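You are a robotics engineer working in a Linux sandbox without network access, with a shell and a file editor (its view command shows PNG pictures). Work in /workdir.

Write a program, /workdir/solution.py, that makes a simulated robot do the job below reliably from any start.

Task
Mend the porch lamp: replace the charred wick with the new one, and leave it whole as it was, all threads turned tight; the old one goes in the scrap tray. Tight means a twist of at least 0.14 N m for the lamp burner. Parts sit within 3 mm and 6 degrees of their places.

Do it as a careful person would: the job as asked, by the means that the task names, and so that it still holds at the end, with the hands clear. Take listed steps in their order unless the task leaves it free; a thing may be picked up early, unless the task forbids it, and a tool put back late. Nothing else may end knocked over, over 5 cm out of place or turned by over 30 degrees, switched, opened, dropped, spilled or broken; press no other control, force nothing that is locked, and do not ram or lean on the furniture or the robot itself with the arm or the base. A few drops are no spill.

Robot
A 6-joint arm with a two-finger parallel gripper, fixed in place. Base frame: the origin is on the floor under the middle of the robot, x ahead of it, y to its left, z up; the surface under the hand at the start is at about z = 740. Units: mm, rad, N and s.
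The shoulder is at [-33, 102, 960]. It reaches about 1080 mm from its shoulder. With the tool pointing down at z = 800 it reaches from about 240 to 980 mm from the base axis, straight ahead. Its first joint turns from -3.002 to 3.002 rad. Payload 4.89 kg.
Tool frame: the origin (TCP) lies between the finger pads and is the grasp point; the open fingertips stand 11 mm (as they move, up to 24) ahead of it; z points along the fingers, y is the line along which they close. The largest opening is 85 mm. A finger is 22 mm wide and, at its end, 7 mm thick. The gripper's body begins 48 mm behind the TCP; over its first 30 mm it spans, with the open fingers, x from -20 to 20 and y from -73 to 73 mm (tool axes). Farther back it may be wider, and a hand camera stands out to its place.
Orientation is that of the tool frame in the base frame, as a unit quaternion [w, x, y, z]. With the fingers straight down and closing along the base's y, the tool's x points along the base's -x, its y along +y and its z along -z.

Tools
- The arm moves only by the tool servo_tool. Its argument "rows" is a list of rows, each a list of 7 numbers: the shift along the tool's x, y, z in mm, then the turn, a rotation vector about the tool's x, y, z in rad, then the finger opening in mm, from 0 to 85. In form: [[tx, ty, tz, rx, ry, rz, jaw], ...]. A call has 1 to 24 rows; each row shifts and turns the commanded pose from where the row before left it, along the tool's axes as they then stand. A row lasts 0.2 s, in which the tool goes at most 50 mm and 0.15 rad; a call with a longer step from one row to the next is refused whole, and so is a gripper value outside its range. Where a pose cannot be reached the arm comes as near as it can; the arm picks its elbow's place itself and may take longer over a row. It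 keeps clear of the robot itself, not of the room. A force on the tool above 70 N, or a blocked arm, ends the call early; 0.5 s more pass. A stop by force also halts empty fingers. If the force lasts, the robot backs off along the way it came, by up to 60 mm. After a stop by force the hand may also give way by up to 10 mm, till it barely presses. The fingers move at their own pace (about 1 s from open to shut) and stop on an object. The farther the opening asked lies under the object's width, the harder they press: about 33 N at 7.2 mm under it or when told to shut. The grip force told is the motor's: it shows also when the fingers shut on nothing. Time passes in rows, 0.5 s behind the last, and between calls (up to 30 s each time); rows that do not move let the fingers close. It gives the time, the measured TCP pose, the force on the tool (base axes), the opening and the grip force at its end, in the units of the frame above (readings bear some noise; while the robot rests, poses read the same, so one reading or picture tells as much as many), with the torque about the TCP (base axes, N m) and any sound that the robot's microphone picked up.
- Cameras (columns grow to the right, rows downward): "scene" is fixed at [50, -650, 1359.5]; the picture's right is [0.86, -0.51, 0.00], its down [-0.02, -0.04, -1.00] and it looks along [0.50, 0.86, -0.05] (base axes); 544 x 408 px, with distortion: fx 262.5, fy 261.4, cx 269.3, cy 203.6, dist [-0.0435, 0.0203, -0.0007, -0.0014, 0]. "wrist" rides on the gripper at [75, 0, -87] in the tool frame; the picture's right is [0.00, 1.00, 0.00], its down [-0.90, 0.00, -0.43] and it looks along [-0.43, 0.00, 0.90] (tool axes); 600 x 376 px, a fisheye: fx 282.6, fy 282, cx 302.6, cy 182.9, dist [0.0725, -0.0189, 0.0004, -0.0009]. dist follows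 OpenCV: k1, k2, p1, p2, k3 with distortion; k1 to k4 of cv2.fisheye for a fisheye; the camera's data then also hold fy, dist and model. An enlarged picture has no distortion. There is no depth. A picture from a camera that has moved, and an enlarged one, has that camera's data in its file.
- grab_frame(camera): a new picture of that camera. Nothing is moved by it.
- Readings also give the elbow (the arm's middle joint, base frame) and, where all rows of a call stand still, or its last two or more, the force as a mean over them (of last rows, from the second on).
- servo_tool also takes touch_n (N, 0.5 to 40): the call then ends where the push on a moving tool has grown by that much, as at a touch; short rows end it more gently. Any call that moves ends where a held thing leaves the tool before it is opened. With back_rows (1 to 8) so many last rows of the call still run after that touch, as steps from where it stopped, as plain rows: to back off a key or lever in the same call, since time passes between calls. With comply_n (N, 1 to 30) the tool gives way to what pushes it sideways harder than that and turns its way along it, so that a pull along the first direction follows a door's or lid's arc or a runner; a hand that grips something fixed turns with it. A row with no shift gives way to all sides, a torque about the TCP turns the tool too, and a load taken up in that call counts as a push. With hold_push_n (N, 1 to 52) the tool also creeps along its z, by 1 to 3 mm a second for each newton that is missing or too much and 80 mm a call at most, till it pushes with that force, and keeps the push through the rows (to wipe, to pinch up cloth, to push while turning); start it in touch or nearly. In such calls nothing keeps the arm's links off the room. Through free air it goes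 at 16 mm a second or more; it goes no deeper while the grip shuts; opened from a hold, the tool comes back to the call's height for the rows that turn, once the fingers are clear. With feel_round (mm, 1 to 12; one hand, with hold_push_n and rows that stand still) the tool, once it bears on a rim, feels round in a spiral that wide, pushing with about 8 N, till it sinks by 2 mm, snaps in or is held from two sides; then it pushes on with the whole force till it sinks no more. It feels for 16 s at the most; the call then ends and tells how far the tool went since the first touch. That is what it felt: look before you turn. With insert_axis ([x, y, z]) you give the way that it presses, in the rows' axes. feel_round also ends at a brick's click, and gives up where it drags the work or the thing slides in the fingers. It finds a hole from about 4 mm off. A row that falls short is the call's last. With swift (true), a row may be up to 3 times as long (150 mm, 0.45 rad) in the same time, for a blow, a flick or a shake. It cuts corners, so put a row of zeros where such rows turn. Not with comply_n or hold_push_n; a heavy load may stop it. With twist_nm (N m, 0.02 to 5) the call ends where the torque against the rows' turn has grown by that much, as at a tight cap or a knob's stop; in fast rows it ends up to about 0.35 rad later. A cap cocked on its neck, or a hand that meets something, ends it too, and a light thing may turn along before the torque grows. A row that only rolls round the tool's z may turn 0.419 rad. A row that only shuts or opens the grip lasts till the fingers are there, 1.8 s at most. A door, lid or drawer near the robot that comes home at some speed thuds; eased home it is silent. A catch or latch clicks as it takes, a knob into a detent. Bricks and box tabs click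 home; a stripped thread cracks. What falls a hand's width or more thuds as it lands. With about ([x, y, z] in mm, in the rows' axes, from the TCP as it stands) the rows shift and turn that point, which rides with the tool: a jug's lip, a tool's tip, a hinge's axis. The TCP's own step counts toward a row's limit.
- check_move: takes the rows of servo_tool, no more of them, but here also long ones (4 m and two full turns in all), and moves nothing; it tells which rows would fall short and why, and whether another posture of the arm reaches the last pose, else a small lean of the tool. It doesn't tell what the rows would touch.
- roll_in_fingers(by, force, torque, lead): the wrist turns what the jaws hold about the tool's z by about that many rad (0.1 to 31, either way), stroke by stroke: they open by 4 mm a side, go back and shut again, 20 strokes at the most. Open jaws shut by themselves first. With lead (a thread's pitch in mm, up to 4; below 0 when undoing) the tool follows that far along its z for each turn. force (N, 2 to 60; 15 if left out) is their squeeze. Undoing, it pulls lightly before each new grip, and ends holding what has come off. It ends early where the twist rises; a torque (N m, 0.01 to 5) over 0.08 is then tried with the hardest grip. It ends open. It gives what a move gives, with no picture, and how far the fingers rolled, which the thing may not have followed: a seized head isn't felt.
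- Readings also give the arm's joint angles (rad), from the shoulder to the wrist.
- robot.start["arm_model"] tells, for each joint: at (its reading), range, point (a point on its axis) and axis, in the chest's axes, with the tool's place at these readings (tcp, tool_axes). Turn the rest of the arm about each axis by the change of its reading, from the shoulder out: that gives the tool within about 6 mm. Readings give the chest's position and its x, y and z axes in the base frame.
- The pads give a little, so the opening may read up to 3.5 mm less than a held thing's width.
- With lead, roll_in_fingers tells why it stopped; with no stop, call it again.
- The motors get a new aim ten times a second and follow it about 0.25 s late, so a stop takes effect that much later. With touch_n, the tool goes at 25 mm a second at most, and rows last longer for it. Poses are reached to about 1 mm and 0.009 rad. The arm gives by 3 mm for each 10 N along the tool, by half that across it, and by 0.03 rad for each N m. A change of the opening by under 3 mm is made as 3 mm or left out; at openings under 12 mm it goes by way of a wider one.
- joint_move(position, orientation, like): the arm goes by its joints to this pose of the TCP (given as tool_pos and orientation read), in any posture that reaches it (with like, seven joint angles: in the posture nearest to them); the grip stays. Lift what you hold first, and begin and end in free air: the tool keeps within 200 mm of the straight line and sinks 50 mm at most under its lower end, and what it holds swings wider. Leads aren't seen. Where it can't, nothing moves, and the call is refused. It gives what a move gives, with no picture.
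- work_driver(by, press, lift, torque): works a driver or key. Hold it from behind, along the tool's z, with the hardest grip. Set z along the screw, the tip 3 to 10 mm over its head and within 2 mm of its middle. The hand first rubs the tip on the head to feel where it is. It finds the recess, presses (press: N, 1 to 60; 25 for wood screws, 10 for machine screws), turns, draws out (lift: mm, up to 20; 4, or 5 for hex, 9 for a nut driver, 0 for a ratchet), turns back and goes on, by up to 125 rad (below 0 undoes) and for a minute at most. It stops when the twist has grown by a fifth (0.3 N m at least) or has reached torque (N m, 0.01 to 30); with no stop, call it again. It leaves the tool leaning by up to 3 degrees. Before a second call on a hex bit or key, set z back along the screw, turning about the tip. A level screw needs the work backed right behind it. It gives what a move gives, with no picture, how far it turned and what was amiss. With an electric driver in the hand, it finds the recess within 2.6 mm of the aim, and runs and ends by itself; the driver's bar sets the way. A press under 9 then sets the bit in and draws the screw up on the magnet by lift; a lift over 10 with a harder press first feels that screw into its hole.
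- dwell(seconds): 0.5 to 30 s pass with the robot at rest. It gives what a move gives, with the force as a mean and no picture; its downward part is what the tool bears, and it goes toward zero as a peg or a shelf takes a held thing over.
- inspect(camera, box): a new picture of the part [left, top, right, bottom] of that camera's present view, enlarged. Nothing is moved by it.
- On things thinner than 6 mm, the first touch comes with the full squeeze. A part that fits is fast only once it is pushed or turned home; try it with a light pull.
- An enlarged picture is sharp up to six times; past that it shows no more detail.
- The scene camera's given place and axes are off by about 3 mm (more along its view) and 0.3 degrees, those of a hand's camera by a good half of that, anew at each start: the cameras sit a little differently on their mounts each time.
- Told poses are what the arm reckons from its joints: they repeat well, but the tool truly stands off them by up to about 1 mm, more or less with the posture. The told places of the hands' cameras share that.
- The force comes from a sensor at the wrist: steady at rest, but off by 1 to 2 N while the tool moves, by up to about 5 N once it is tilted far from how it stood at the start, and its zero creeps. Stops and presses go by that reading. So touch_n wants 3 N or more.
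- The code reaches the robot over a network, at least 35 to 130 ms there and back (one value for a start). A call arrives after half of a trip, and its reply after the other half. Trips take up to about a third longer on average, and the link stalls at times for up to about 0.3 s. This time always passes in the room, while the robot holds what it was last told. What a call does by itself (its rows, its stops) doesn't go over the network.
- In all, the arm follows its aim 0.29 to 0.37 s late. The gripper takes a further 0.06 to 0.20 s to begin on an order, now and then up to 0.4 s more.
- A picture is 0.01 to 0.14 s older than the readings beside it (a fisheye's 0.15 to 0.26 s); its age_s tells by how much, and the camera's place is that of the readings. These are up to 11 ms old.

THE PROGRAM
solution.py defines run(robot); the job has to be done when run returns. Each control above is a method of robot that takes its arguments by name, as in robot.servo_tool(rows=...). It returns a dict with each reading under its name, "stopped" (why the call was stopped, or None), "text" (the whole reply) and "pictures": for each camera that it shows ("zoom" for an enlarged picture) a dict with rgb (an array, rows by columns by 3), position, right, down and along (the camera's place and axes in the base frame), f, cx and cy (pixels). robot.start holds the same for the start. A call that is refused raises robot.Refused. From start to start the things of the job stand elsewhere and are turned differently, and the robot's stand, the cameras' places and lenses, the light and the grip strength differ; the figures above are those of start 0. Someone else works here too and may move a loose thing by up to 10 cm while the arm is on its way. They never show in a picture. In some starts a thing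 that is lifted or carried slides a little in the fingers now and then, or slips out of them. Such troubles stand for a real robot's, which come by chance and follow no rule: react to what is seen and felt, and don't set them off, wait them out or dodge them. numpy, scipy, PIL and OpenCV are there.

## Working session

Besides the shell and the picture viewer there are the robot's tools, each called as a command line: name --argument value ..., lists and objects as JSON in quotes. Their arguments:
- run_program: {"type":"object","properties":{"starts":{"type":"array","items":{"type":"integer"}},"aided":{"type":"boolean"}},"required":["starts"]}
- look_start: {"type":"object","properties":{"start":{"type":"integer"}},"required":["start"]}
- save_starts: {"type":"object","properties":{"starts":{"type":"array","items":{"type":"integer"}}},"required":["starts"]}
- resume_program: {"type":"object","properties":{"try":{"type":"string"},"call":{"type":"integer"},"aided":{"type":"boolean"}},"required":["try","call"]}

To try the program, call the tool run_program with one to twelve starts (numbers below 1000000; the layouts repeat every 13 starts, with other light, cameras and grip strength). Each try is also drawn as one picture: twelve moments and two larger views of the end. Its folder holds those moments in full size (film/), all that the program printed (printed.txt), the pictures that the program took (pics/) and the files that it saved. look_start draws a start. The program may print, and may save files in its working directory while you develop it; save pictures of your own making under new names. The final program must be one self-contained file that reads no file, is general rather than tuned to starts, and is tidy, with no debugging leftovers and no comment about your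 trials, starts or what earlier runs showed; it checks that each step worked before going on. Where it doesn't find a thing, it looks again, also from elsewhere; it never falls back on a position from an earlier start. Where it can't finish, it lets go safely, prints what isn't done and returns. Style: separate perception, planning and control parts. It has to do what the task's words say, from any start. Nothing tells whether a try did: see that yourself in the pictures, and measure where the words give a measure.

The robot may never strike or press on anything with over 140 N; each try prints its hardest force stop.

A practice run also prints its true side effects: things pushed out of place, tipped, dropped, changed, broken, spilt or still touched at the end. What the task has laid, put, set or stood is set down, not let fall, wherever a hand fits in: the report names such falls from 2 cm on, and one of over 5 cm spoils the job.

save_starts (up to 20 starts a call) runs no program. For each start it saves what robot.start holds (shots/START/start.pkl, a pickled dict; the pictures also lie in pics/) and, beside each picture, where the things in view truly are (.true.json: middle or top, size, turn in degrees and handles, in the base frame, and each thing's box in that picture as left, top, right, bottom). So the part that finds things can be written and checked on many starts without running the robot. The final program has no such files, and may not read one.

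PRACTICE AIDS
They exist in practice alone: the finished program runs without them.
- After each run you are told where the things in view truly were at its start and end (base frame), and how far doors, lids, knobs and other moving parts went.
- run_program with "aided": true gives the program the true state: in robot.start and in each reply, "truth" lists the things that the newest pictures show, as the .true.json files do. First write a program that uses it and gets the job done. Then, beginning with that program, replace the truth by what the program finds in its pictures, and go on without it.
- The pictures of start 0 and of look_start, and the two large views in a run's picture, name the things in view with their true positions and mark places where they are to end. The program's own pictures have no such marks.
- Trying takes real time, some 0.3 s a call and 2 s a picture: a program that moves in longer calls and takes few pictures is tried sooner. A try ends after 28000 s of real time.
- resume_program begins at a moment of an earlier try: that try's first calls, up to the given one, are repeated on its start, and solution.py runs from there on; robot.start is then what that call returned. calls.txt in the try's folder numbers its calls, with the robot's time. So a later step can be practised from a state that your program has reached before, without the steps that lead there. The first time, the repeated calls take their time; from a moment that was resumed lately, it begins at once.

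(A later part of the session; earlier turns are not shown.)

View /workdir/runs/010_start2/film.png

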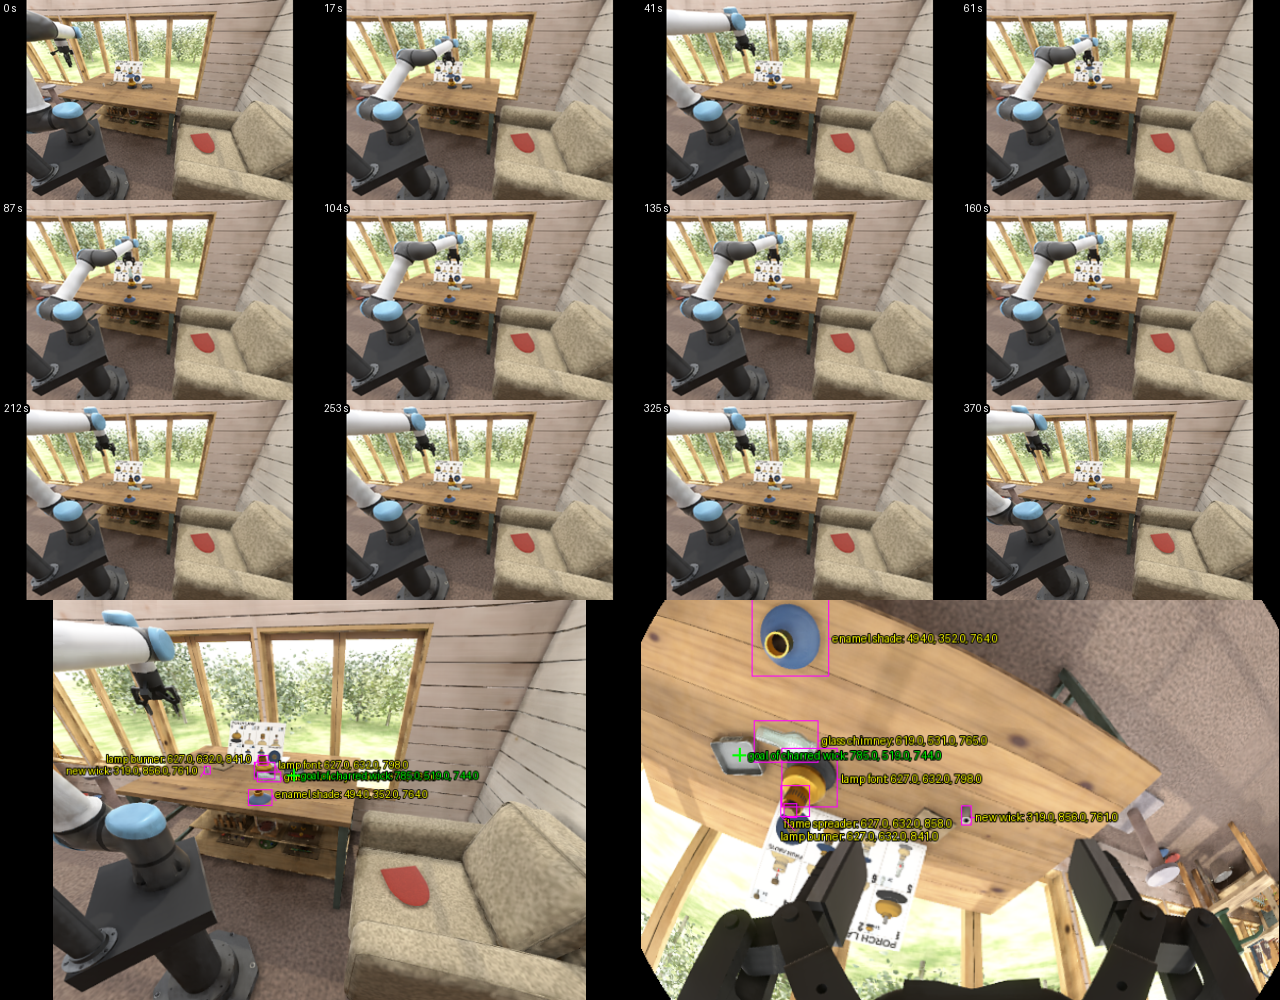

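```bash
cd /workdir && wc -l src/*.py dev/hook.py && cat src/10_shapes.py src/20_percept.py
```

```text
  291 src/10_shapes.py
  220 src/20_percept.py
  139 src/25_survey.py
  178 src/30_plan.py
  161 src/40_control.py
  372 src/50_job.py
   44 dev/hook.py
 1405 total
"""Mend the porch lamp: take it apart, change the wick and put it together again.

Sections: shapes, perception, planning, control, and the job that ties them together.
Lengths are in mm and angles in rad, in the robot's base frame unless said otherwise.
"""
from dataclasses import dataclass, replace

import cv2
import numpy as np
from scipy import ndimage
from scipy.spatial.transform import Rotation

TABLE_Z = 740.0
UP = np.array([0.0, 0.0, 1.0])


class Trouble(Exception):
    """A step did not work."""


class Slipped(Trouble):
    """A part has left the fingers."""

    def __init__(self, body):
        super().__init__(f"the {body.part.name} slipped out of the fingers")
        self.body = body


def unit(v):
    v = np.asarray(v, float)
    return v / np.linalg.norm(v, axis=-1, keepdims=True)


def turn(rotvec):
    return Rotation.from_rotvec(rotvec).as_matrix()


def turn_between(a, b):
    """The shortest rotation that takes the direction a to the direction b."""
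    normal = np.cross(a, b)
    sine = np.linalg.norm(normal)
    return turn(normal * np.arctan2(sine, a @ b) / max(sine, 1e-9))


def level(heading):
    """The level direction with this heading."""
    return np.array([np.cos(heading), np.sin(heading), 0.0])


def at_height(point, z):
    return np.array([point[0], point[1], z], float)


def apart(a, b):
    """The distance of two points as seen from above."""
    return float(np.hypot(a[0] - b[0], a[1] - b[1]))


def cylindrical(offsets, axis):
    """How far along an axis, and how far off it."""
    along = offsets @ axis
    return along, np.sqrt(np.maximum((offsets * offsets).sum(axis=-1) - along ** 2, 0))


def wrap(angle):
    return (angle + np.pi) % (2 * np.pi) - np.pi


# ======================================================================================
# Shapes: every part of the lamp is a solid of revolution
# ======================================================================================

class Part:
    """A turned part. Points of its outline are (radius, height above its foot)."""

    CELL = 0.25

    def __init__(self, name, outer, inner, rings, bends=(), seat=0.0, width=0.0, grip=0.0, squeeze=0.0):
        self.name = name
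        self.outer = np.array(outer, float)    # the outer wall, from the foot up
        self.inner = np.array(inner, float)    # the inner wall, likewise
        self.rings = rings                     # the creases that show as edges
        self.bends = bends                     # rounded corners, which show only as a skyline
        self.seat = seat                       # its foot above the table, in the whole lamp
        self.width = width                     # between the pads
        self.grip = grip                       # the TCP above its foot while it is held
        self.squeeze = squeeze                 # how far under its width the jaws are driven
        self.radius, self.height = self.outer.max(axis=0)
        cells = np.round(np.array(outer + inner[::-1]) / self.CELL).astype(np.int32) + [0, 1]
        section = np.zeros(cells.max(axis=0)[::-1] + 3, np.uint8)
        cv2.fillPoly(section, [cells], 1)
        self.section = cv2.erode(section, np.ones((3, 3), np.uint8)).astype(bool)

    def contains(self, offsets, axis):
        """Which of these offsets from the foot lie in its wall?"""
        height, radius = cylindrical(offsets, axis)
        row = np.clip(height / self.CELL + 1.5, 0, self.section.shape[0] - 1).astype(int)
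        column = np.clip(radius / self.CELL + 0.5, 0, self.section.shape[1] - 1).astype(int)
        return self.section[row, column]

    def encloses(self, offsets, axis):
        """Which of them lie within its outer wall?"""
        height, radius = cylindrical(offsets, axis)
        return radius < np.interp(height, self.outer[:, 1], self.outer[:, 0], 0.0, 0.0) - 0.2


FONT = Part("font",
            outer=[(61.8, 0), (61.8, 6), (30, 10), (30, 20), (46, 30), (52, 48), (43, 69),
                   (18.4, 78), (18.4, 89), (7.5, 89), (7.5, 116)],
            inner=[(0, 0), (0, 80), (4.9, 80), (4.9, 116)],
            rings=[(7.5, 116), (4.9, 116), (18.4, 89), (13.65, 89), (18.4, 78.2)])
WICK_WALL = dict(outer=[(11.42, 0), (11.42, 41.8)], inner=[(9.6, 0), (8.27, 1.4), (8.27, 41.8)],
                 rings=[(11.42, 41.8), (8.27, 41.8), (11.42, 0), (9.6, 0)],
                 seat=78.2, width=21.1, grip=42.0, squeeze=6.0)
OLD_WICK = Part("charred wick", **WICK_WALL)
NEW_WICK = Part("new wick", **WICK_WALL)
BURNER = Part("burner", outer=[(24.33, 0), (24.33, 45)],
              inner=[(19, 0), (19, 14), (12.35, 14), (12.35, 34.1), (21, 34.1), (21, 43.5),
                     (22.49, 45)],
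              rings=[(24.33, 45), (22.49, 45), (12.35, 34.1), (24.33, 0)],
              seat=78.0, width=46.3, grip=42.0, squeeze=10.0)
SPREADER = Part("flame spreader",
                outer=[(3.0, 0), (4.25, 1.5), (4.25, 18), (7.4, 18), (7.4, 26), (13.4, 26),
                       (13.4, 38.6), (12.2, 40)],
                inner=[(0, 0), (0, 40)],
                rings=[(13.4, 26), (7.4, 18), (4.25, 1.5)], bends=[(13.35, 39.05)],
                seat=98.0, width=26.5, grip=51.0, squeeze=10.0)
CHIMNEY = Part("glass chimney",
               outer=[(20.1, 0), (20.1, 18), (27.7, 37), (27.7, 54), (17.1, 74), (16.45, 135)],
               inner=[(17.9, 0), (17.9, 18), (25.4, 37), (25.4, 54), (14.9, 74), (14.18, 135)],
               rings=[(16.45, 135), (14.18, 135), (20.1, 0)], bends=[(27.7, 37), (27.7, 54)],
               seat=112.0, width=33.0, grip=120.0, squeeze=6.0)
SHADE = Part("enamel shade", outer=[(61.77, 2.2), (23.43, 29.6), (23.43, 48.2)],
             inner=[(59, 0), (19.6, 28), (19.6, 48.2)],
             rings=[(23.43, 48.2), (19.6, 48.2), (23.43, 29.6), (61.77, 2.2)],
             seat=151.5, width=46.3, grip=53.0, squeeze=10.0)
STACK = (BURNER, SPREADER, CHIMNEY, SHADE)    # what sits above the wick, from the bottom up
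THREAD_PITCH = 3.0
TRAY_INSIDE = (116.0, 86.0)
TRAY_FLOOR = 4.0
BOARD_HEIGHT = 9.0


@dataclass(frozen=True, eq=False)
class Body:
    """A part at a place: the middle of its foot and the way that its axis points."""

    part: Part
    foot: np.ndarray
    axis: np.ndarray = None

    def __post_init__(self):
        if self.axis is None:
            object.__setattr__(self, "axis", UP)

    def at(self, height):
        return self.foot + height * self.axis

    @property
    def middle(self):
        return self.at(self.part.height / 2)

    @property
    def top(self):
        return self.at(self.part.height)

    @property
    def upright(self):
        return self.axis[2] > 0.9

    @property
    def lying(self):
        return abs(self.axis[2]) <= 0.9

    @property
    def lowest(self):
        return self.foot[2] + (self.part.outer @ [-np.hypot(*self.axis[:2]), self.axis[2]]).min()

    @property
    def highest(self):
        return self.foot[2] + (self.part.outer @ [np.hypot(*self.axis[:2]), self.axis[2]]).max()

    @property
    def spread(self):
        """Its radius about its middle, as seen from above."""
        return np.hypot(self.part.radius, np.hypot(*self.axis[:2]) * self.part.height / 2)

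    def shifted(self, step):
        return replace(self, foot=self.foot + step)

    def turned(self, rotation, pivot):
        return Body(self.part, pivot + rotation @ (self.foot - pivot), rotation @ self.axis)

    def reversed(self):
        return Body(self.part, self.top, -self.axis)

    def hides(self, points, eye):
        """Which points does this body cover, as seen from the eye?"""
        rays = unit(eye - points)
        bound = np.hypot(self.part.radius, self.part.height / 2)
        first = np.maximum(((self.middle - points) * rays).sum(axis=1) - bound, 1.0)
        steps = first[:, None] + np.arange(0, 2 * bound, 0.8)
        path = (points - self.foot)[:, None] + steps[..., None] * rays[:, None]
        return self.part.contains(path, self.axis).any(axis=1)

    def outline(self, eye, spacing):
        """Points and directions of the creases and silhouettes that face the eye."""
        to_eye = eye - self.foot
        eye_height = to_eye @ self.axis
        across = to_eye - eye_height * self.axis + 1e-6
        near = unit(across)
        side = np.cross(self.axis, near)
        points, tangents = [], []
        for radius, height in (*self.part.rings, *self.part.bends):
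            count = int(np.clip(2 * np.pi * radius / spacing, 12, 180 / spacing))
            angle = np.linspace(0, 2 * np.pi, count, endpoint=False)[:, None]
            out = np.cos(angle) * near + np.sin(angle) * side
            ring = self.at(height) + radius * out
            if (radius, height) in self.part.bends:
                behind = ring - self.foot + 4 * unit(ring - eye)
                skyline = ~self.part.encloses(behind, self.axis)
                ring, out = ring[skyline], out[skyline]
            points.append(ring)
            tangents.append(np.cross(self.axis, out))
        for (r0, h0), (r1, h1) in zip(self.part.outer, self.part.outer[1:]):
            if h1 - h0 < 6 or self.part is FONT and h0 < 78:
                continue
            cosine = (r0 + (r1 - r0) / (h1 - h0) * (eye_height - h0)) / np.linalg.norm(across)
            if abs(cosine) > 0.95:
                continue
            share = np.linspace(0.1, 0.9, max(2, int((h1 - h0) / spacing / 1.5)))[:, None]
            for sign in (-1, 1):
                out = cosine * near + sign * np.sqrt(1 - cosine ** 2) * side
                low, high = self.at(h0) + r0 * out, self.at(h1) + r1 * out
                points.append(low + share * (high - low))
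                tangents.append(np.tile(unit(high - low), (len(share), 1)))
        points, tangents = np.vstack(points), np.vstack(tangents)
        seen = ~self.hides(points, eye)
        return points[seen], tangents[seen]


@dataclass(frozen=True, eq=False)
class Hand:
    """The gripper at a pose, as a few boxes."""

    pos: np.ndarray
    rot: np.ndarray
    gap: float

    CAMERA = np.array([75.0, 0.0, -87.0])

    @property
    def tip(self):
        """How far the fingertips stand ahead of the TCP; they advance as they close."""
        return np.sqrt(57.0 ** 2 - (self.gap / 2 - 6) ** 2) - 32.8

    @property
    def pinch(self):
        """The middle of the pads' hold."""
        return self.pos + (self.tip - 10) * self.rot[:, 2]

    def off_centre(self, body):
        """How far a held body seems to be from the middle of the jaws."""
        return (body.at((self.pinch - body.foot) @ body.axis) - self.pos) @ self.rot[:, 1]

    @property
    def lowest(self):
        return self.pos[2] + self.rot[2] @ [0, 0, self.tip] - abs(self.rot[2]) @ [11, self.gap / 2 + 7, 0]

    def spheres(self):
        """Centres and radii of balls round the fingers, the knuckles, the palm and the camera."""
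        balls = [((0, 0, -95), 48), (self.CAMERA, 35)]
        for side in (-1, 1):
            balls += [((0, side * (self.gap / 2 + 7), self.tip - 13), 14), ((0, side * 52, -35), 26)]
        return [(self.pos + self.rot @ centre, radius) for centre, radius in balls]

    def boxes(self):
        half, tip = self.gap / 2, self.tip
        boxes = [((-21, -45, -140), (21, 45, -48))]
        for x, (y0, y1), (z0, z1) in ((11.5, (half - 0.3, half + 18), (tip - 39, tip + 0.5)),
                                      (20, (min(half, 10 + 0.35 * half), 73), (-60, tip - 37))):
            boxes += [((-x, y0, z0), (x, y1, z1)), ((-x, -y1, z0), (x, -y0, z1))]
        return np.array(boxes, float)

    def hides(self, points, eye):
        start = (eye - self.pos) @ self.rot
        rays = (points - eye) @ self.rot + 1e-9
        crossings = (self.boxes()[:, :, None, :] - start) / rays
        enter, leave = crossings.min(axis=1).max(axis=2), crossings.max(axis=1).min(axis=2)
        return ((enter < leave) & (enter < 1) & (leave > 0)).any(axis=0)


# ======================================================================================
# Perception: pictures in, places of things out
# ======================================================================================

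class View:
    """A picture of the hand camera, with the camera's place corrected by its mount error."""

    def __init__(self, picture, hand, mount_error):
        self.picture, self.hand, self.mount_error = picture, hand, mount_error
        self.rgb = np.asarray(picture["rgb"], np.float32)
        self.axes = np.array([picture["right"], picture["down"], picture["along"]], float)
        self.eye = np.array(picture["position"], float) + mount_error @ self.axes
        self.size = np.array(self.rgb.shape[1::-1])
        self.gradient = self._gradient(self.rgb)
        self._evidence = {}

    @staticmethod
    def _gradient(rgb):
        """Colour gradients, in units of the weakest one that counts as an edge."""
        smooth = cv2.GaussianBlur(rgb, (0, 0), 1.0)
        gx, gy = cv2.Sobel(smooth, -1, 1, 0, scale=0.125), cv2.Sobel(smooth, -1, 0, 1, scale=0.125)
        floor = max(1.5, 2.2 * float(np.median(np.sqrt((gx * gx + gy * gy).sum(axis=2)))))
        return gx / floor, gy / floor

    def project(self, points):
        return lens(self.picture, (points - self.eye) @ self.axes.T)

    def shows(self, points, blockers=()):
        """Which points are in the picture and not covered?"""
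        pixels = self.project(points)
        seen = ((pixels > 4) & (pixels < self.size - 5)).all(axis=1)
        for blocker in (self.hand, *blockers):
            if seen.any():
                seen[seen] = ~blocker.hides(points[seen], self.eye)
        return seen

    def scale(self, point):
        """Pixels per mm at this point."""
        return self.picture["f"] / max((point - self.eye) @ self.axes[2], 20.0)

    def colours(self, points, blur=0.0):
        pixels = self.project(points).astype(np.float32).reshape(-1, points.shape[-2], 2)
        rgb = cv2.GaussianBlur(self.rgb, (0, 0), blur) if blur else self.rgb
        return cv2.remap(rgb, pixels[..., 0], pixels[..., 1], cv2.INTER_LINEAR).reshape(points.shape)

    def normals(self, points, tangents):
        pixels = self.project(points)
        return pixels, unit(self.project(points + 0.1 * tangents) - pixels)[:, ::-1] * [1, -1]

    def edges_near(self, pixels, normals, reach):
        """The offset of the best edge along each normal, and whether there is one."""
        steps = np.arange(-np.ceil(reach) - 0.5, np.ceil(reach) + 0.6, 0.5)
        probes = (pixels[:, None] + steps[:, None] * normals[:, None]).astype(np.float32)
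        gx, gy = (cv2.remap(g, probes[..., 0], probes[..., 1], cv2.INTER_LINEAR)
                  for g in self.gradient)
        nx, ny = normals[:, 0, None, None], normals[:, 1, None, None]
        across = np.linalg.norm(gx * nx + gy * ny, axis=2)
        along = np.linalg.norm(gy * nx - gx * ny, axis=2)[:, 1:-1]
        left, mid, right = across[:, :-2], across[:, 1:-1], across[:, 2:]
        peaks = (mid >= left) & (mid > right) & (mid > 2 * along) & (mid > 1)
        merit = peaks * mid / (mid + 3) * np.exp(-(steps[1:-1] / reach) ** 2)
        best = np.arange(len(pixels)), merit.argmax(axis=1)
        bend = np.maximum(2 * mid[best] - left[best] - right[best], 1e-6)
        found = merit[best] > 0
        return found * (steps[1:-1][best[1]] + 0.25 * (right[best] - left[best]) / bend), found

    def evidence(self, shrink):
        """For each of 12 directions, a small picture of how much edge lies that way."""
        if shrink not in self._evidence:
            small = cv2.resize(self.rgb, None, fx=1 / shrink, fy=1 / shrink,
                               interpolation=cv2.INTER_AREA)
            gx, gy = self._gradient(small)
            xx, xy, yy = (gx * gx).sum(axis=2), (gx * gy).sum(axis=2), (gy * gy).sum(axis=2)
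            layers = []
            for angle in np.arange(12) * np.pi / 12:
                c, s = np.cos(angle), np.sin(angle)
                energy = np.maximum(c * c * xx + 2 * c * s * xy + s * s * yy, 0)
                layer = energy / (energy + 2) * (energy / (xx + yy + 1e-6)) ** 4
                layer[[0, -1]] = layer[:, [0, -1]] = 0
                layers.append(layer)
            self._evidence[shrink] = np.array(layers, np.float32)
        return self._evidence[shrink]


def lens(picture, ahead):
    """Pixels of points that are given in the camera's axes."""
    across, depth = ahead[..., :2], ahead[..., 2:]
    if picture.get("model") != "fisheye":
        return across / np.maximum(depth, 1.0) * picture["f"] + [picture["cx"], picture["cy"]]
    radius = np.maximum(np.linalg.norm(across, axis=-1, keepdims=True), 1e-9)
    angle = np.minimum(np.arctan2(radius, depth), 1.4)
    bent = angle * np.polyval([*picture["dist"][::-1], 1.0], angle ** 2)
    return across / radius * bent * [picture["f"], picture["fy"]] + [picture["cx"], picture["cy"]]


SURE = 0.6    # the score from which a sighting is believed


@dataclass(frozen=True, eq=False)
class Sighting:
    body: Body
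    support: float    # the share of its edges in view that the picture bears out
    in_view: float    # the share of its edges that is in view

    @property
    def score(self):
        return self.support * min(1.0, self.in_view / 0.5)


def surest(*sightings):
    return max(sightings, key=lambda sighting: sighting.score)


def visible_outline(view, body, blockers, spacing):
    points, tangents = body.outline(view.eye, spacing)
    seen = view.shows(points, blockers)
    return points[seen], tangents[seen], seen.mean()


def fit(view, body, freedom, blockers=(), basis=np.eye(3), slack=1.0):
    """Move a body until its edges lie on those of the picture.

    freedom: how far it may shift along and turn about each column of basis (standard deviations).
    slack: how far its edges may be off to begin with.
    """
    scale = view.scale(body.middle)
    spread = np.array(freedom, float)
    moved = np.zeros(6)
    for reach in (1.5 * slack, slack, slack, 0.6 * slack, 0.4, 0.3, 0.3):
        points, tangents, in_view = visible_outline(view, body, blockers, 1.0)
        if len(points) < 15:
            return Sighting(body, 0.0, 0.0)
        pixels, normals = view.normals(points, tangents)
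        reach = max(2.0, reach * scale)
        offsets, found = view.edges_near(pixels, normals, reach)
        pivot = body.top
        motions = [*basis.T, *(np.cross(axis, points - pivot) for axis in basis.T)]
        slopes = np.array([((view.project(points + 1e-3 * motion) - pixels) * normals).sum(axis=1)
                           for motion in motions]).T * 1e3
        step = np.zeros(6)
        for _ in range(4):
            weights = 0.25 * found / (1 + ((offsets - slopes @ step) / (0.35 * reach)) ** 2)
            step = np.linalg.solve(slopes.T @ (slopes * weights[:, None]) + np.diag(spread ** -2),
                                   slopes.T @ (weights * offsets) - moved / spread ** 2)
        moved += step
        body = body.turned(turn(basis @ step[3:]), pivot).shifted(basis @ step[:3])
    close = abs(offsets - slopes @ step) < 0.7 + 0.12 * scale
    return Sighting(body, float((found & close).mean()), float(in_view))


def scan(view, body, shifts, step, blockers=()):
    """How well the body's edges match the picture after each of these shifts."""
    points, tangents, in_view = visible_outline(view, body, blockers, 1.5 + step)
    if in_view < 0.2:
        return np.zeros(len(shifts))
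    shrink = max(1.0, round(2 * view.scale(body.middle) * step / 1.7) / 2)
    evidence = view.evidence(shrink)
    normals = view.normals(points, tangents)[1]
    layer = np.round(np.arctan2(normals[:, 1], normals[:, 0]) * 12 / np.pi).astype(int) % 12
    ahead = (points - view.eye) @ view.axes.T + (shifts @ view.axes.T)[:, None]
    pixels = ((lens(view.picture, ahead) + 0.5) / shrink).astype(int)
    rows = np.clip(pixels[..., 1], 0, evidence.shape[1] - 1)
    columns = np.clip(pixels[..., 0], 0, evidence.shape[2] - 1)
    return evidence[layer, rows, columns].mean(axis=1) * min(1.0, in_view / 0.5)


def grid(first, second, half, step):
    """A square of shifts along two directions."""
    ticks = np.arange(-np.round(half / step), np.round(half / step) + 1) * step
    return (ticks[:, None, None] * first + ticks[None, :, None] * second).reshape(-1, 3)


def refit(view, body, freedom, blockers=(), basis=np.eye(3), slack=1.0):
    """Fit, and where that comes out poorly, start again a little way off to each side.

    The two edges of a thin wall are easily taken for one another.
    """
    best = fit(view, body, freedom, blockers, basis, slack)
    if 0.3 < best.support < 0.8:
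        others = [fit(view, body.shifted(sign * min(spread, 1.5) * way), freedom, blockers, basis, 0.8)
                  for way, spread in zip(basis.T, freedom) for sign in (-1, 1)]
        best = surest(best, *others)
    return best


def best_match(view, guesses, shifts, step, freedom, blockers=(), basis=np.eye(3), tries=4):
    """Scan round every guess, then fit the most promising places."""
    leads = []
    for guess in guesses:
        scores = scan(view, guess, shifts, step, blockers)
        leads.append((scores.max(), guess.shifted(shifts[scores.argmax()])))
    leads.sort(key=lambda lead: -lead[0])
    return surest(refit(view, leads[0][1], freedom, blockers, basis, step),
                  *(fit(view, body, freedom, blockers, basis, step) for _, body in leads[1:tries]))


def find_upright(view, guess, half, blockers=(), rises=(0.0,)):
    """Look for a standing part within half of where it is guessed to be."""
    east, north = np.eye(3)[:2]
    step = 1.0 if half < 70 else 1.5
    tile = min(half, 18.0)
    tiles = grid(east, north, half - tile, 2 * tile)
    guesses = [guess.shifted(tile_shift + rise * UP) for tile_shift in tiles for rise in rises]
    return best_match(view, guesses, grid(east, north, tile, step), step,
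                      (20, 20, 0.3, 0.004, 0.004, 0.004), blockers)


def find_in_hand(view, guess):
    """Look for a held part, which may have slid or swung between the pads."""
    hand = view.hand
    unmoved = refit(view, guess, (2, 1, 0.3, 0.02, 0.02, 0.02), basis=hand.rot)
    if unmoved.score > 0.85:
        return unmoved
    swings = np.linspace(-0.42, 0.42, 29 if guess.part.height + guess.part.radius > 80 else 15)
    guesses = [guess.turned(turn(swing * hand.rot[:, 1]), hand.pinch) for swing in swings]
    shifts = grid(hand.rot[:, 0], hand.rot[:, 2], 16, 0.8)
    moved = best_match(view, guesses, shifts, 0.8, (10, 1, 10, 0.02, 0.3, 0.05), basis=hand.rot)
    return moved if moved.score > unmoved.score + 0.08 else unmoved
```

```bash
cd /workdir && cat src/25_survey.py src/30_plan.py
```

```text
def find_lying(view, part, near, half, blockers=()):
    """Look for a part that lies on its side within half of a point."""
    east, north = np.eye(3)[:2]
    middle = at_height(near, TABLE_Z + part.width / 2)
    guesses = [Body(part, middle - level(heading) * part.height / 2, level(heading))
               for heading in np.arange(36) * np.pi / 18]
    return best_match(view, guesses, grid(east, north, half, 1.0), 1.0,
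                      (20, 20, 1, 0.01, 0.01, 0.5), blockers, tries=6)


def foot_first(view, wick):
    """The wick the right way round: its foot is the end whose bore is chamfered."""
    if (view.eye - wick.middle) @ wick.axis > 0:
        wick = wick.reversed()
    first = unit(np.cross(wick.axis, view.eye - wick.foot))
    second = np.cross(wick.axis, first)
    angle = np.linspace(0, 2 * np.pi, 72, endpoint=False)[:, None]
    out = np.cos(angle) * first + np.sin(angle) * second
    shares = []
    for radius, height in wick.part.inner[0], wick.part.inner[-1]:
        pixels, normals = view.normals(wick.foot + radius * out, np.cross(wick.axis, out))
        shares.append(view.edges_near(pixels, normals, 0.25 * view.scale(wick.foot))[1].mean())
    return wick if shares[0] > 0.7 * shares[1] else wick.reversed()


def find_loose(view, part, near, half, blockers=()):
    """Look for a part off the lamp, whichever way up it is."""
    rises = {OLD_WICK: (0.0, TRAY_FLOOR), NEW_WICK: (0.0, BOARD_HEIGHT)}.get(part, (0.0,))
    best = find_upright(view, Body(part, at_height(near, TABLE_Z)), half, blockers, rises)
    if best.score < 0.8:
        best = surest(best, find_lying(view, part, near, min(half, 30), blockers))
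    return replace(best, body=foot_first(view, best.body)) if part is NEW_WICK else best


def find_mount_error(views, body, blockers):
    """The camera's shift on its mount, from views all round a part at a known height."""
    slopes, values = [], []
    for view in views:
        sighting = best_match(view, [body.shifted(rise * UP) for rise in range(-6, 7, 2)],
                              grid(*np.eye(3)[:2], 14, 1.0), 1.0, (20, 20, 20, 0.01, 0.01, 0.01), blockers)
        if sighting.score < SURE:
            raise Trouble(f"the {body.part.name} is not where it was")
        slopes.append(np.column_stack([np.eye(3)[:, :2], -view.axes.T]))
        values.append(sighting.body.top - view.mount_error @ view.axes - body.top[2] * UP)
    return np.linalg.lstsq(np.vstack(slopes), np.hstack(values), rcond=None)[0][2:]


def rays_to_height(view, pixels, z):
    """Where the rays through these pixels meet a level plane."""
    picture = view.picture
    bent = (pixels - [picture["cx"], picture["cy"]]) / [picture["f"], picture.get("fy", picture["f"])]
    if picture.get("model") == "fisheye":
        bent = cv2.fisheye.undistortPoints(bent[:, None], np.eye(3), picture["dist"])[:, 0]
    rays = np.column_stack([bent, np.ones(len(bent))]) @ view.axes
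    return view.eye + rays * ((z - view.eye[2]) / np.minimum(rays[:, 2], -0.05))[:, None]


def shade_leads(view):
    """Places where a blue patch could be the lamp's shade, the likeliest first."""
    red, green, blue = cv2.GaussianBlur(view.rgb, (0, 0), 1.5).transpose(2, 0, 1)
    patches, count = ndimage.label((blue > 1.25 * red + 8) & (blue > green))
    leads = []
    for index in range(1, count + 1):
        pixels = np.argwhere(patches == index)[:, ::-1].astype(float)
        if len(pixels) > 150:
            points = rays_to_height(view, pixels, TABLE_Z + SHADE.seat + 8)
            centre, radius = cv2.minEnclosingCircle(points[:, :2].astype(np.float32))
            leads.append((abs(np.log(radius / SHADE.radius)), at_height(centre, TABLE_Z)))
    return [centre for misfit, centre in sorted(leads, key=lambda lead: lead[0]) if misfit < 0.5]


@dataclass(frozen=True, eq=False)
class Patch:
    """Something on the table that is not wood, as the rectangle round it."""

    centre: np.ndarray
    length: float
    breadth: float
    heading: float      # of its length
    filled: float       # the share of the rectangle that it covers
    bright: bool


class TableMap:
    """A view redrawn as from straight above, with the bare wood marked."""

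    CELL = 2.5

    def __init__(self, view, centre, half, blockers=()):
        ticks = np.arange(-half, half, self.CELL)
        self.points = at_height(centre, TABLE_Z + 10) + np.stack(
            np.meshgrid(ticks, ticks, [0.0], indexing="ij"), axis=-1)[:, :, 0]
        self.seen = view.shows(self.points.reshape(-1, 3)).reshape(self.points.shape[:2])
        _, green, blue = view.colours(self.points).transpose(2, 0, 1)
        tint = (green - blue) / (green + blue + 10)
        woody = self.seen & (tint > 0.07) & (tint < 0.3)
        if not woody.any():
            raise Trouble("no table in view")
        tint /= np.median(tint[woody])
        self.wood = self.seen & (tint > 0.55) & (tint < 1.6)
        self.pale = self.seen & (tint < 0.45)
        self.bright = self.pale & (blue > 1.15 * np.median(blue[woody]))

    def patches(self):
        """The pale things that lie on the wood."""
        labels, count = ndimage.label(ndimage.binary_fill_holes(
            ndimage.binary_opening(self.pale, iterations=2)))
        found = []
        for index in range(1, count + 1):
            patch = labels == index
            around = ndimage.binary_dilation(patch, iterations=6) & ~patch & self.seen
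            if around.any() and self.wood[around].mean() > 0.45:
                centre, sides, angle = cv2.minAreaRect(self.points[patch][:, :2].astype(np.float32))
                sides = np.array(sides) + self.CELL
                found.append(Patch(at_height(centre, TABLE_Z), sides.max(), sides.min(),
                                   np.radians(angle) + sides.argmax() * np.pi / 2,
                                   patch.sum() * self.CELL ** 2 / sides.prod(),
                                   self.bright[patch].mean() > 0.2))
        return found

    def room(self):
        """For each cell, how far the bare wood round it reaches. Knots and seams are wood."""
        labels, count = ndimage.label(ndimage.binary_opening(~self.wood, iterations=2))
        index = np.arange(count + 1)
        large = ndimage.sum(labels > 0, labels, index) * self.CELL ** 2 > 1500
        bright = ndimage.mean(self.bright, labels, index) > 0.2
        return ndimage.distance_transform_edt(np.pad(~(large | bright)[labels], 1))[1:-1, 1:-1] * self.CELL


def wick_leads(table):
    """Places where a small white thing stands or lies."""
    return [patch.centre for patch in sorted(table.patches(), key=lambda patch: abs(patch.breadth - 25))
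            if patch.bright and 12 < patch.breadth < 42 and 20 < patch.length < 90]


def tray_leads(table):
    return [patch for patch in sorted(table.patches(), key=lambda patch: -patch.filled)
            if 80 < patch.breadth < 150 and 110 < patch.length < 190 and patch.filled > 0.7]

# ======================================================================================
# Planning: what is where, where things are to go, and how the hand gets there
# ======================================================================================

DOWN = np.diag([-1.0, 1.0, -1.0])
HEADING_RANGE = (-2.85, 2.45)     # what the last joint allows, measured from the bearing


def tool_down(heading, lean=0.0, roll=0.0):
    """Fingers down, the camera behind them; lean tips the fingers toward the heading."""
    return Rotation.from_euler("ZYX", [heading, -lean, roll]).as_matrix() @ DOWN


class Workspace:
    """The arm's reach."""

    SPAN, SIDE_OFFSET, WRIST_LINK, TOOL_LENGTH = 817.0, 134.0, 100.0, 242.0

    def __init__(self, start):
        self.shoulder = np.add(start["arm_model"]["point"][0], start["chest position"])

    def bearing(self, point):
        return float(np.arctan2(point[1] - self.shoulder[1], point[0] - self.shoulder[0]))

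    def polar(self, bearing, radius, z):
        return at_height(self.shoulder, z) + radius * level(bearing)

    def angles(self, pos, rot):
        """Heading, lean and roll; the heading is counted on as the last joint turns."""
        heading, pitch, roll = Rotation.from_matrix(rot @ DOWN).as_euler("ZYX")
        middle = self.bearing(pos) + np.mean(HEADING_RANGE)
        return np.array([middle + wrap(heading - middle), -pitch, roll])

    def spare(self, pos, rot):
        """How much farther the arm could stretch than it has to for this pose."""
        wrist = pos - self.TOOL_LENGTH * rot[:, 2]
        radius = max(apart(wrist, self.shoulder), 2 * self.SIDE_OFFSET)
        outward = level(self.bearing(wrist) - np.arcsin(self.SIDE_OFFSET / radius))
        link = self.WRIST_LINK * unit([-rot[2, 2], rot[:, 2] @ outward])
        offset = wrist - self.shoulder
        return self.SPAN - np.hypot(offset @ outward - link[0], offset[2] - link[1])

    def clamp(self, pos, rot):
        """The place nearest to pos, toward the base, that the arm reaches."""
        for _ in range(3):
            pos = pos + min(self.spare(pos, rot) - 6, 0.0) * level(self.bearing(pos))
        return pos

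    def lean_for(self, pos):
        """The least lean of the hand with which the arm reaches this place at ease."""
        for lean in np.arange(0.0, 0.5, 0.025):
            if self.spare(pos, tool_down(self.bearing(pos), lean)) > 14:
                break
        return lean


class World:
    """Where everything was last seen."""

    def __init__(self, foot):
        self.font = Body(FONT, foot)
        self.places = {part: self.seated(part) for part in (OLD_WICK, *STACK)}
        self.tray = None
        self.spots = {}     # where each part is to wait
        self.site = None    # where a part that is not upright is turned over

    def seated(self, part):
        return Body(part, self.font.at(part.seat))

    def on_lamp(self, body):
        return apart(body.foot, self.font.foot) < 10 and body.foot[2] > TABLE_Z + 60

    def fitted(self):
        return [body for body in self.places.values() if self.on_lamp(body)]

    def bodies(self, but=None):
        return [body for body in (self.font, *self.places.values()) if body.part is not but]

    def move_lamp(self, foot):
        step = at_height(foot - self.font.foot, 0.0)
        self.places.update({body.part: body.shifted(step) for body in self.fitted()})
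        self.font = self.font.shifted(step)

    def note(self, body):
        """Take in a sighting. A part that is high above the table tells where the lamp is."""
        if body.part is FONT or body.foot[2] > TABLE_Z + 60:
            self.move_lamp(body.foot)
        if body.part is not FONT:
            self.places[body.part] = body

    def in_tray(self, body):
        offset = (body.middle - self.tray.centre) @ turn(self.tray.heading * UP)
        return abs(offset[0]) < TRAY_INSIDE[0] / 2 and abs(offset[1]) < TRAY_INSIDE[1] / 2

    def ceiling(self, start, end, reach):
        """The height of the tallest thing within reach of a straight way."""
        return max([TABLE_Z + 30] + [body.highest for body in self.bodies()
                                     if off_line(body.middle, start, end) < reach + body.spread])

    def clearance(self, hand, but=None):
        """The least gap between the hand, as it comes down, and the things round it."""
        return min([np.inf] + [apart(centre, body.middle) - radius - body.spread
                               for centre, radius in hand.spheres() for body in self.bodies(but)
                               if centre[2] - radius < body.highest + 5])


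def off_line(points, start, end):
    """The distance of points from a stretch of line, as seen from above."""
    way, offsets = (end - start)[:2], (points - start)[..., :2]
    share = np.clip(offsets @ way / (way @ way + 1e-9), 0, 1)
    return np.linalg.norm(offsets - share[..., None] * way, axis=-1)


SITE_HEADING = 0.35               # of the turning site's lane, measured from the bearing
SITE_LEANS = (np.pi / 6, -np.pi / 3)


def lay_out(world, table, workspace):
    """Choose the turning site, with a free lane for the hand, and a spot for each part."""
    points, room = table.points[::4, ::4].reshape(-1, 3), table.room()[::4, ::4].ravel()
    offsets = points - workspace.shoulder
    radius = np.hypot(offsets[:, 0], offsets[:, 1])
    from_lamp = off_line(points, world.font.foot, world.font.foot)
    usable = (radius > 430) & (radius < 760) & (from_lamp > 170)

    def best(merit):
        merit = np.where(usable & (room > 50), merit, -np.inf)
        if not np.isfinite(merit.max()):
            raise Trouble("no free place on the table")
        return at_height(points[merit.argmax()], TABLE_Z)

    def lane(site):
        ahead = level(workspace.bearing(site) + SITE_HEADING)
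        return site - 110 * ahead, site + 260 * ahead

    lamp_to_lane = np.array([off_line(world.font.foot, *lane(point)) if fits else 0.0
                             for point, fits in zip(points, usable)])
    world.site = best(np.minimum(room, 100) + np.minimum(lamp_to_lane, 280)
                      - 0.5 * abs(radius - 540) - 0.05 * from_lamp)
    free = off_line(points, *lane(world.site))
    for part in (SPREADER, BURNER, SHADE, CHIMNEY):
        world.spots[part] = spot = best(np.minimum(room, 110) + 2 * np.minimum(free, 160)
                                        - 0.1 * from_lamp)
        free = np.minimum(free, off_line(points, spot, spot))


def grasp_at(body, heading, lean):
    """The hand, still open, where it takes a standing or lying part."""
    part, rot = body.part, tool_down(heading, lean)
    closed = Hand(np.zeros(3), rot, part.width)
    if body.lying or body.axis[2] < 0:
        contact = body.at(part.grip - 17)
        depth = max((TABLE_Z + 2 - closed.lowest - contact[2]) / np.cos(lean), 0.0)
    else:
        contact, depth = body.at(part.grip - 12 + 11 * np.sin(abs(lean))), 12.0
    return Hand(contact - depth * rot[:, 2], rot, part.width + 22)


def plan_grasp(world, workspace, body, lean):
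    """Of the headings that the part allows, take one that keeps the hand clear of other things."""
    bearing = workspace.bearing(body.middle)
    if body.lying:
        along = np.arctan2(body.axis[1], body.axis[0]) - bearing
        turns = [wrap(along), wrap(along + np.pi)]
    else:
        turns = np.linspace(-1.8, 1.8, 13)
    hands = {turned: grasp_at(body, bearing + turned, lean)
             for turned in turns if HEADING_RANGE[0] < turned < HEADING_RANGE[1]}
    return hands[max(hands, key=lambda turned: min(world.clearance(hands[turned], body.part), 25)
                     - 8 * abs(turned))]


def upright_pose(load, foot, heading):
    """The pose of the hand that stands its load (a body in tool axes) upright at foot."""
    rot = tool_down(heading)
    rot = turn_between(rot @ load.axis, UP) @ rot
    return foot - rot @ load.foot, rot
```

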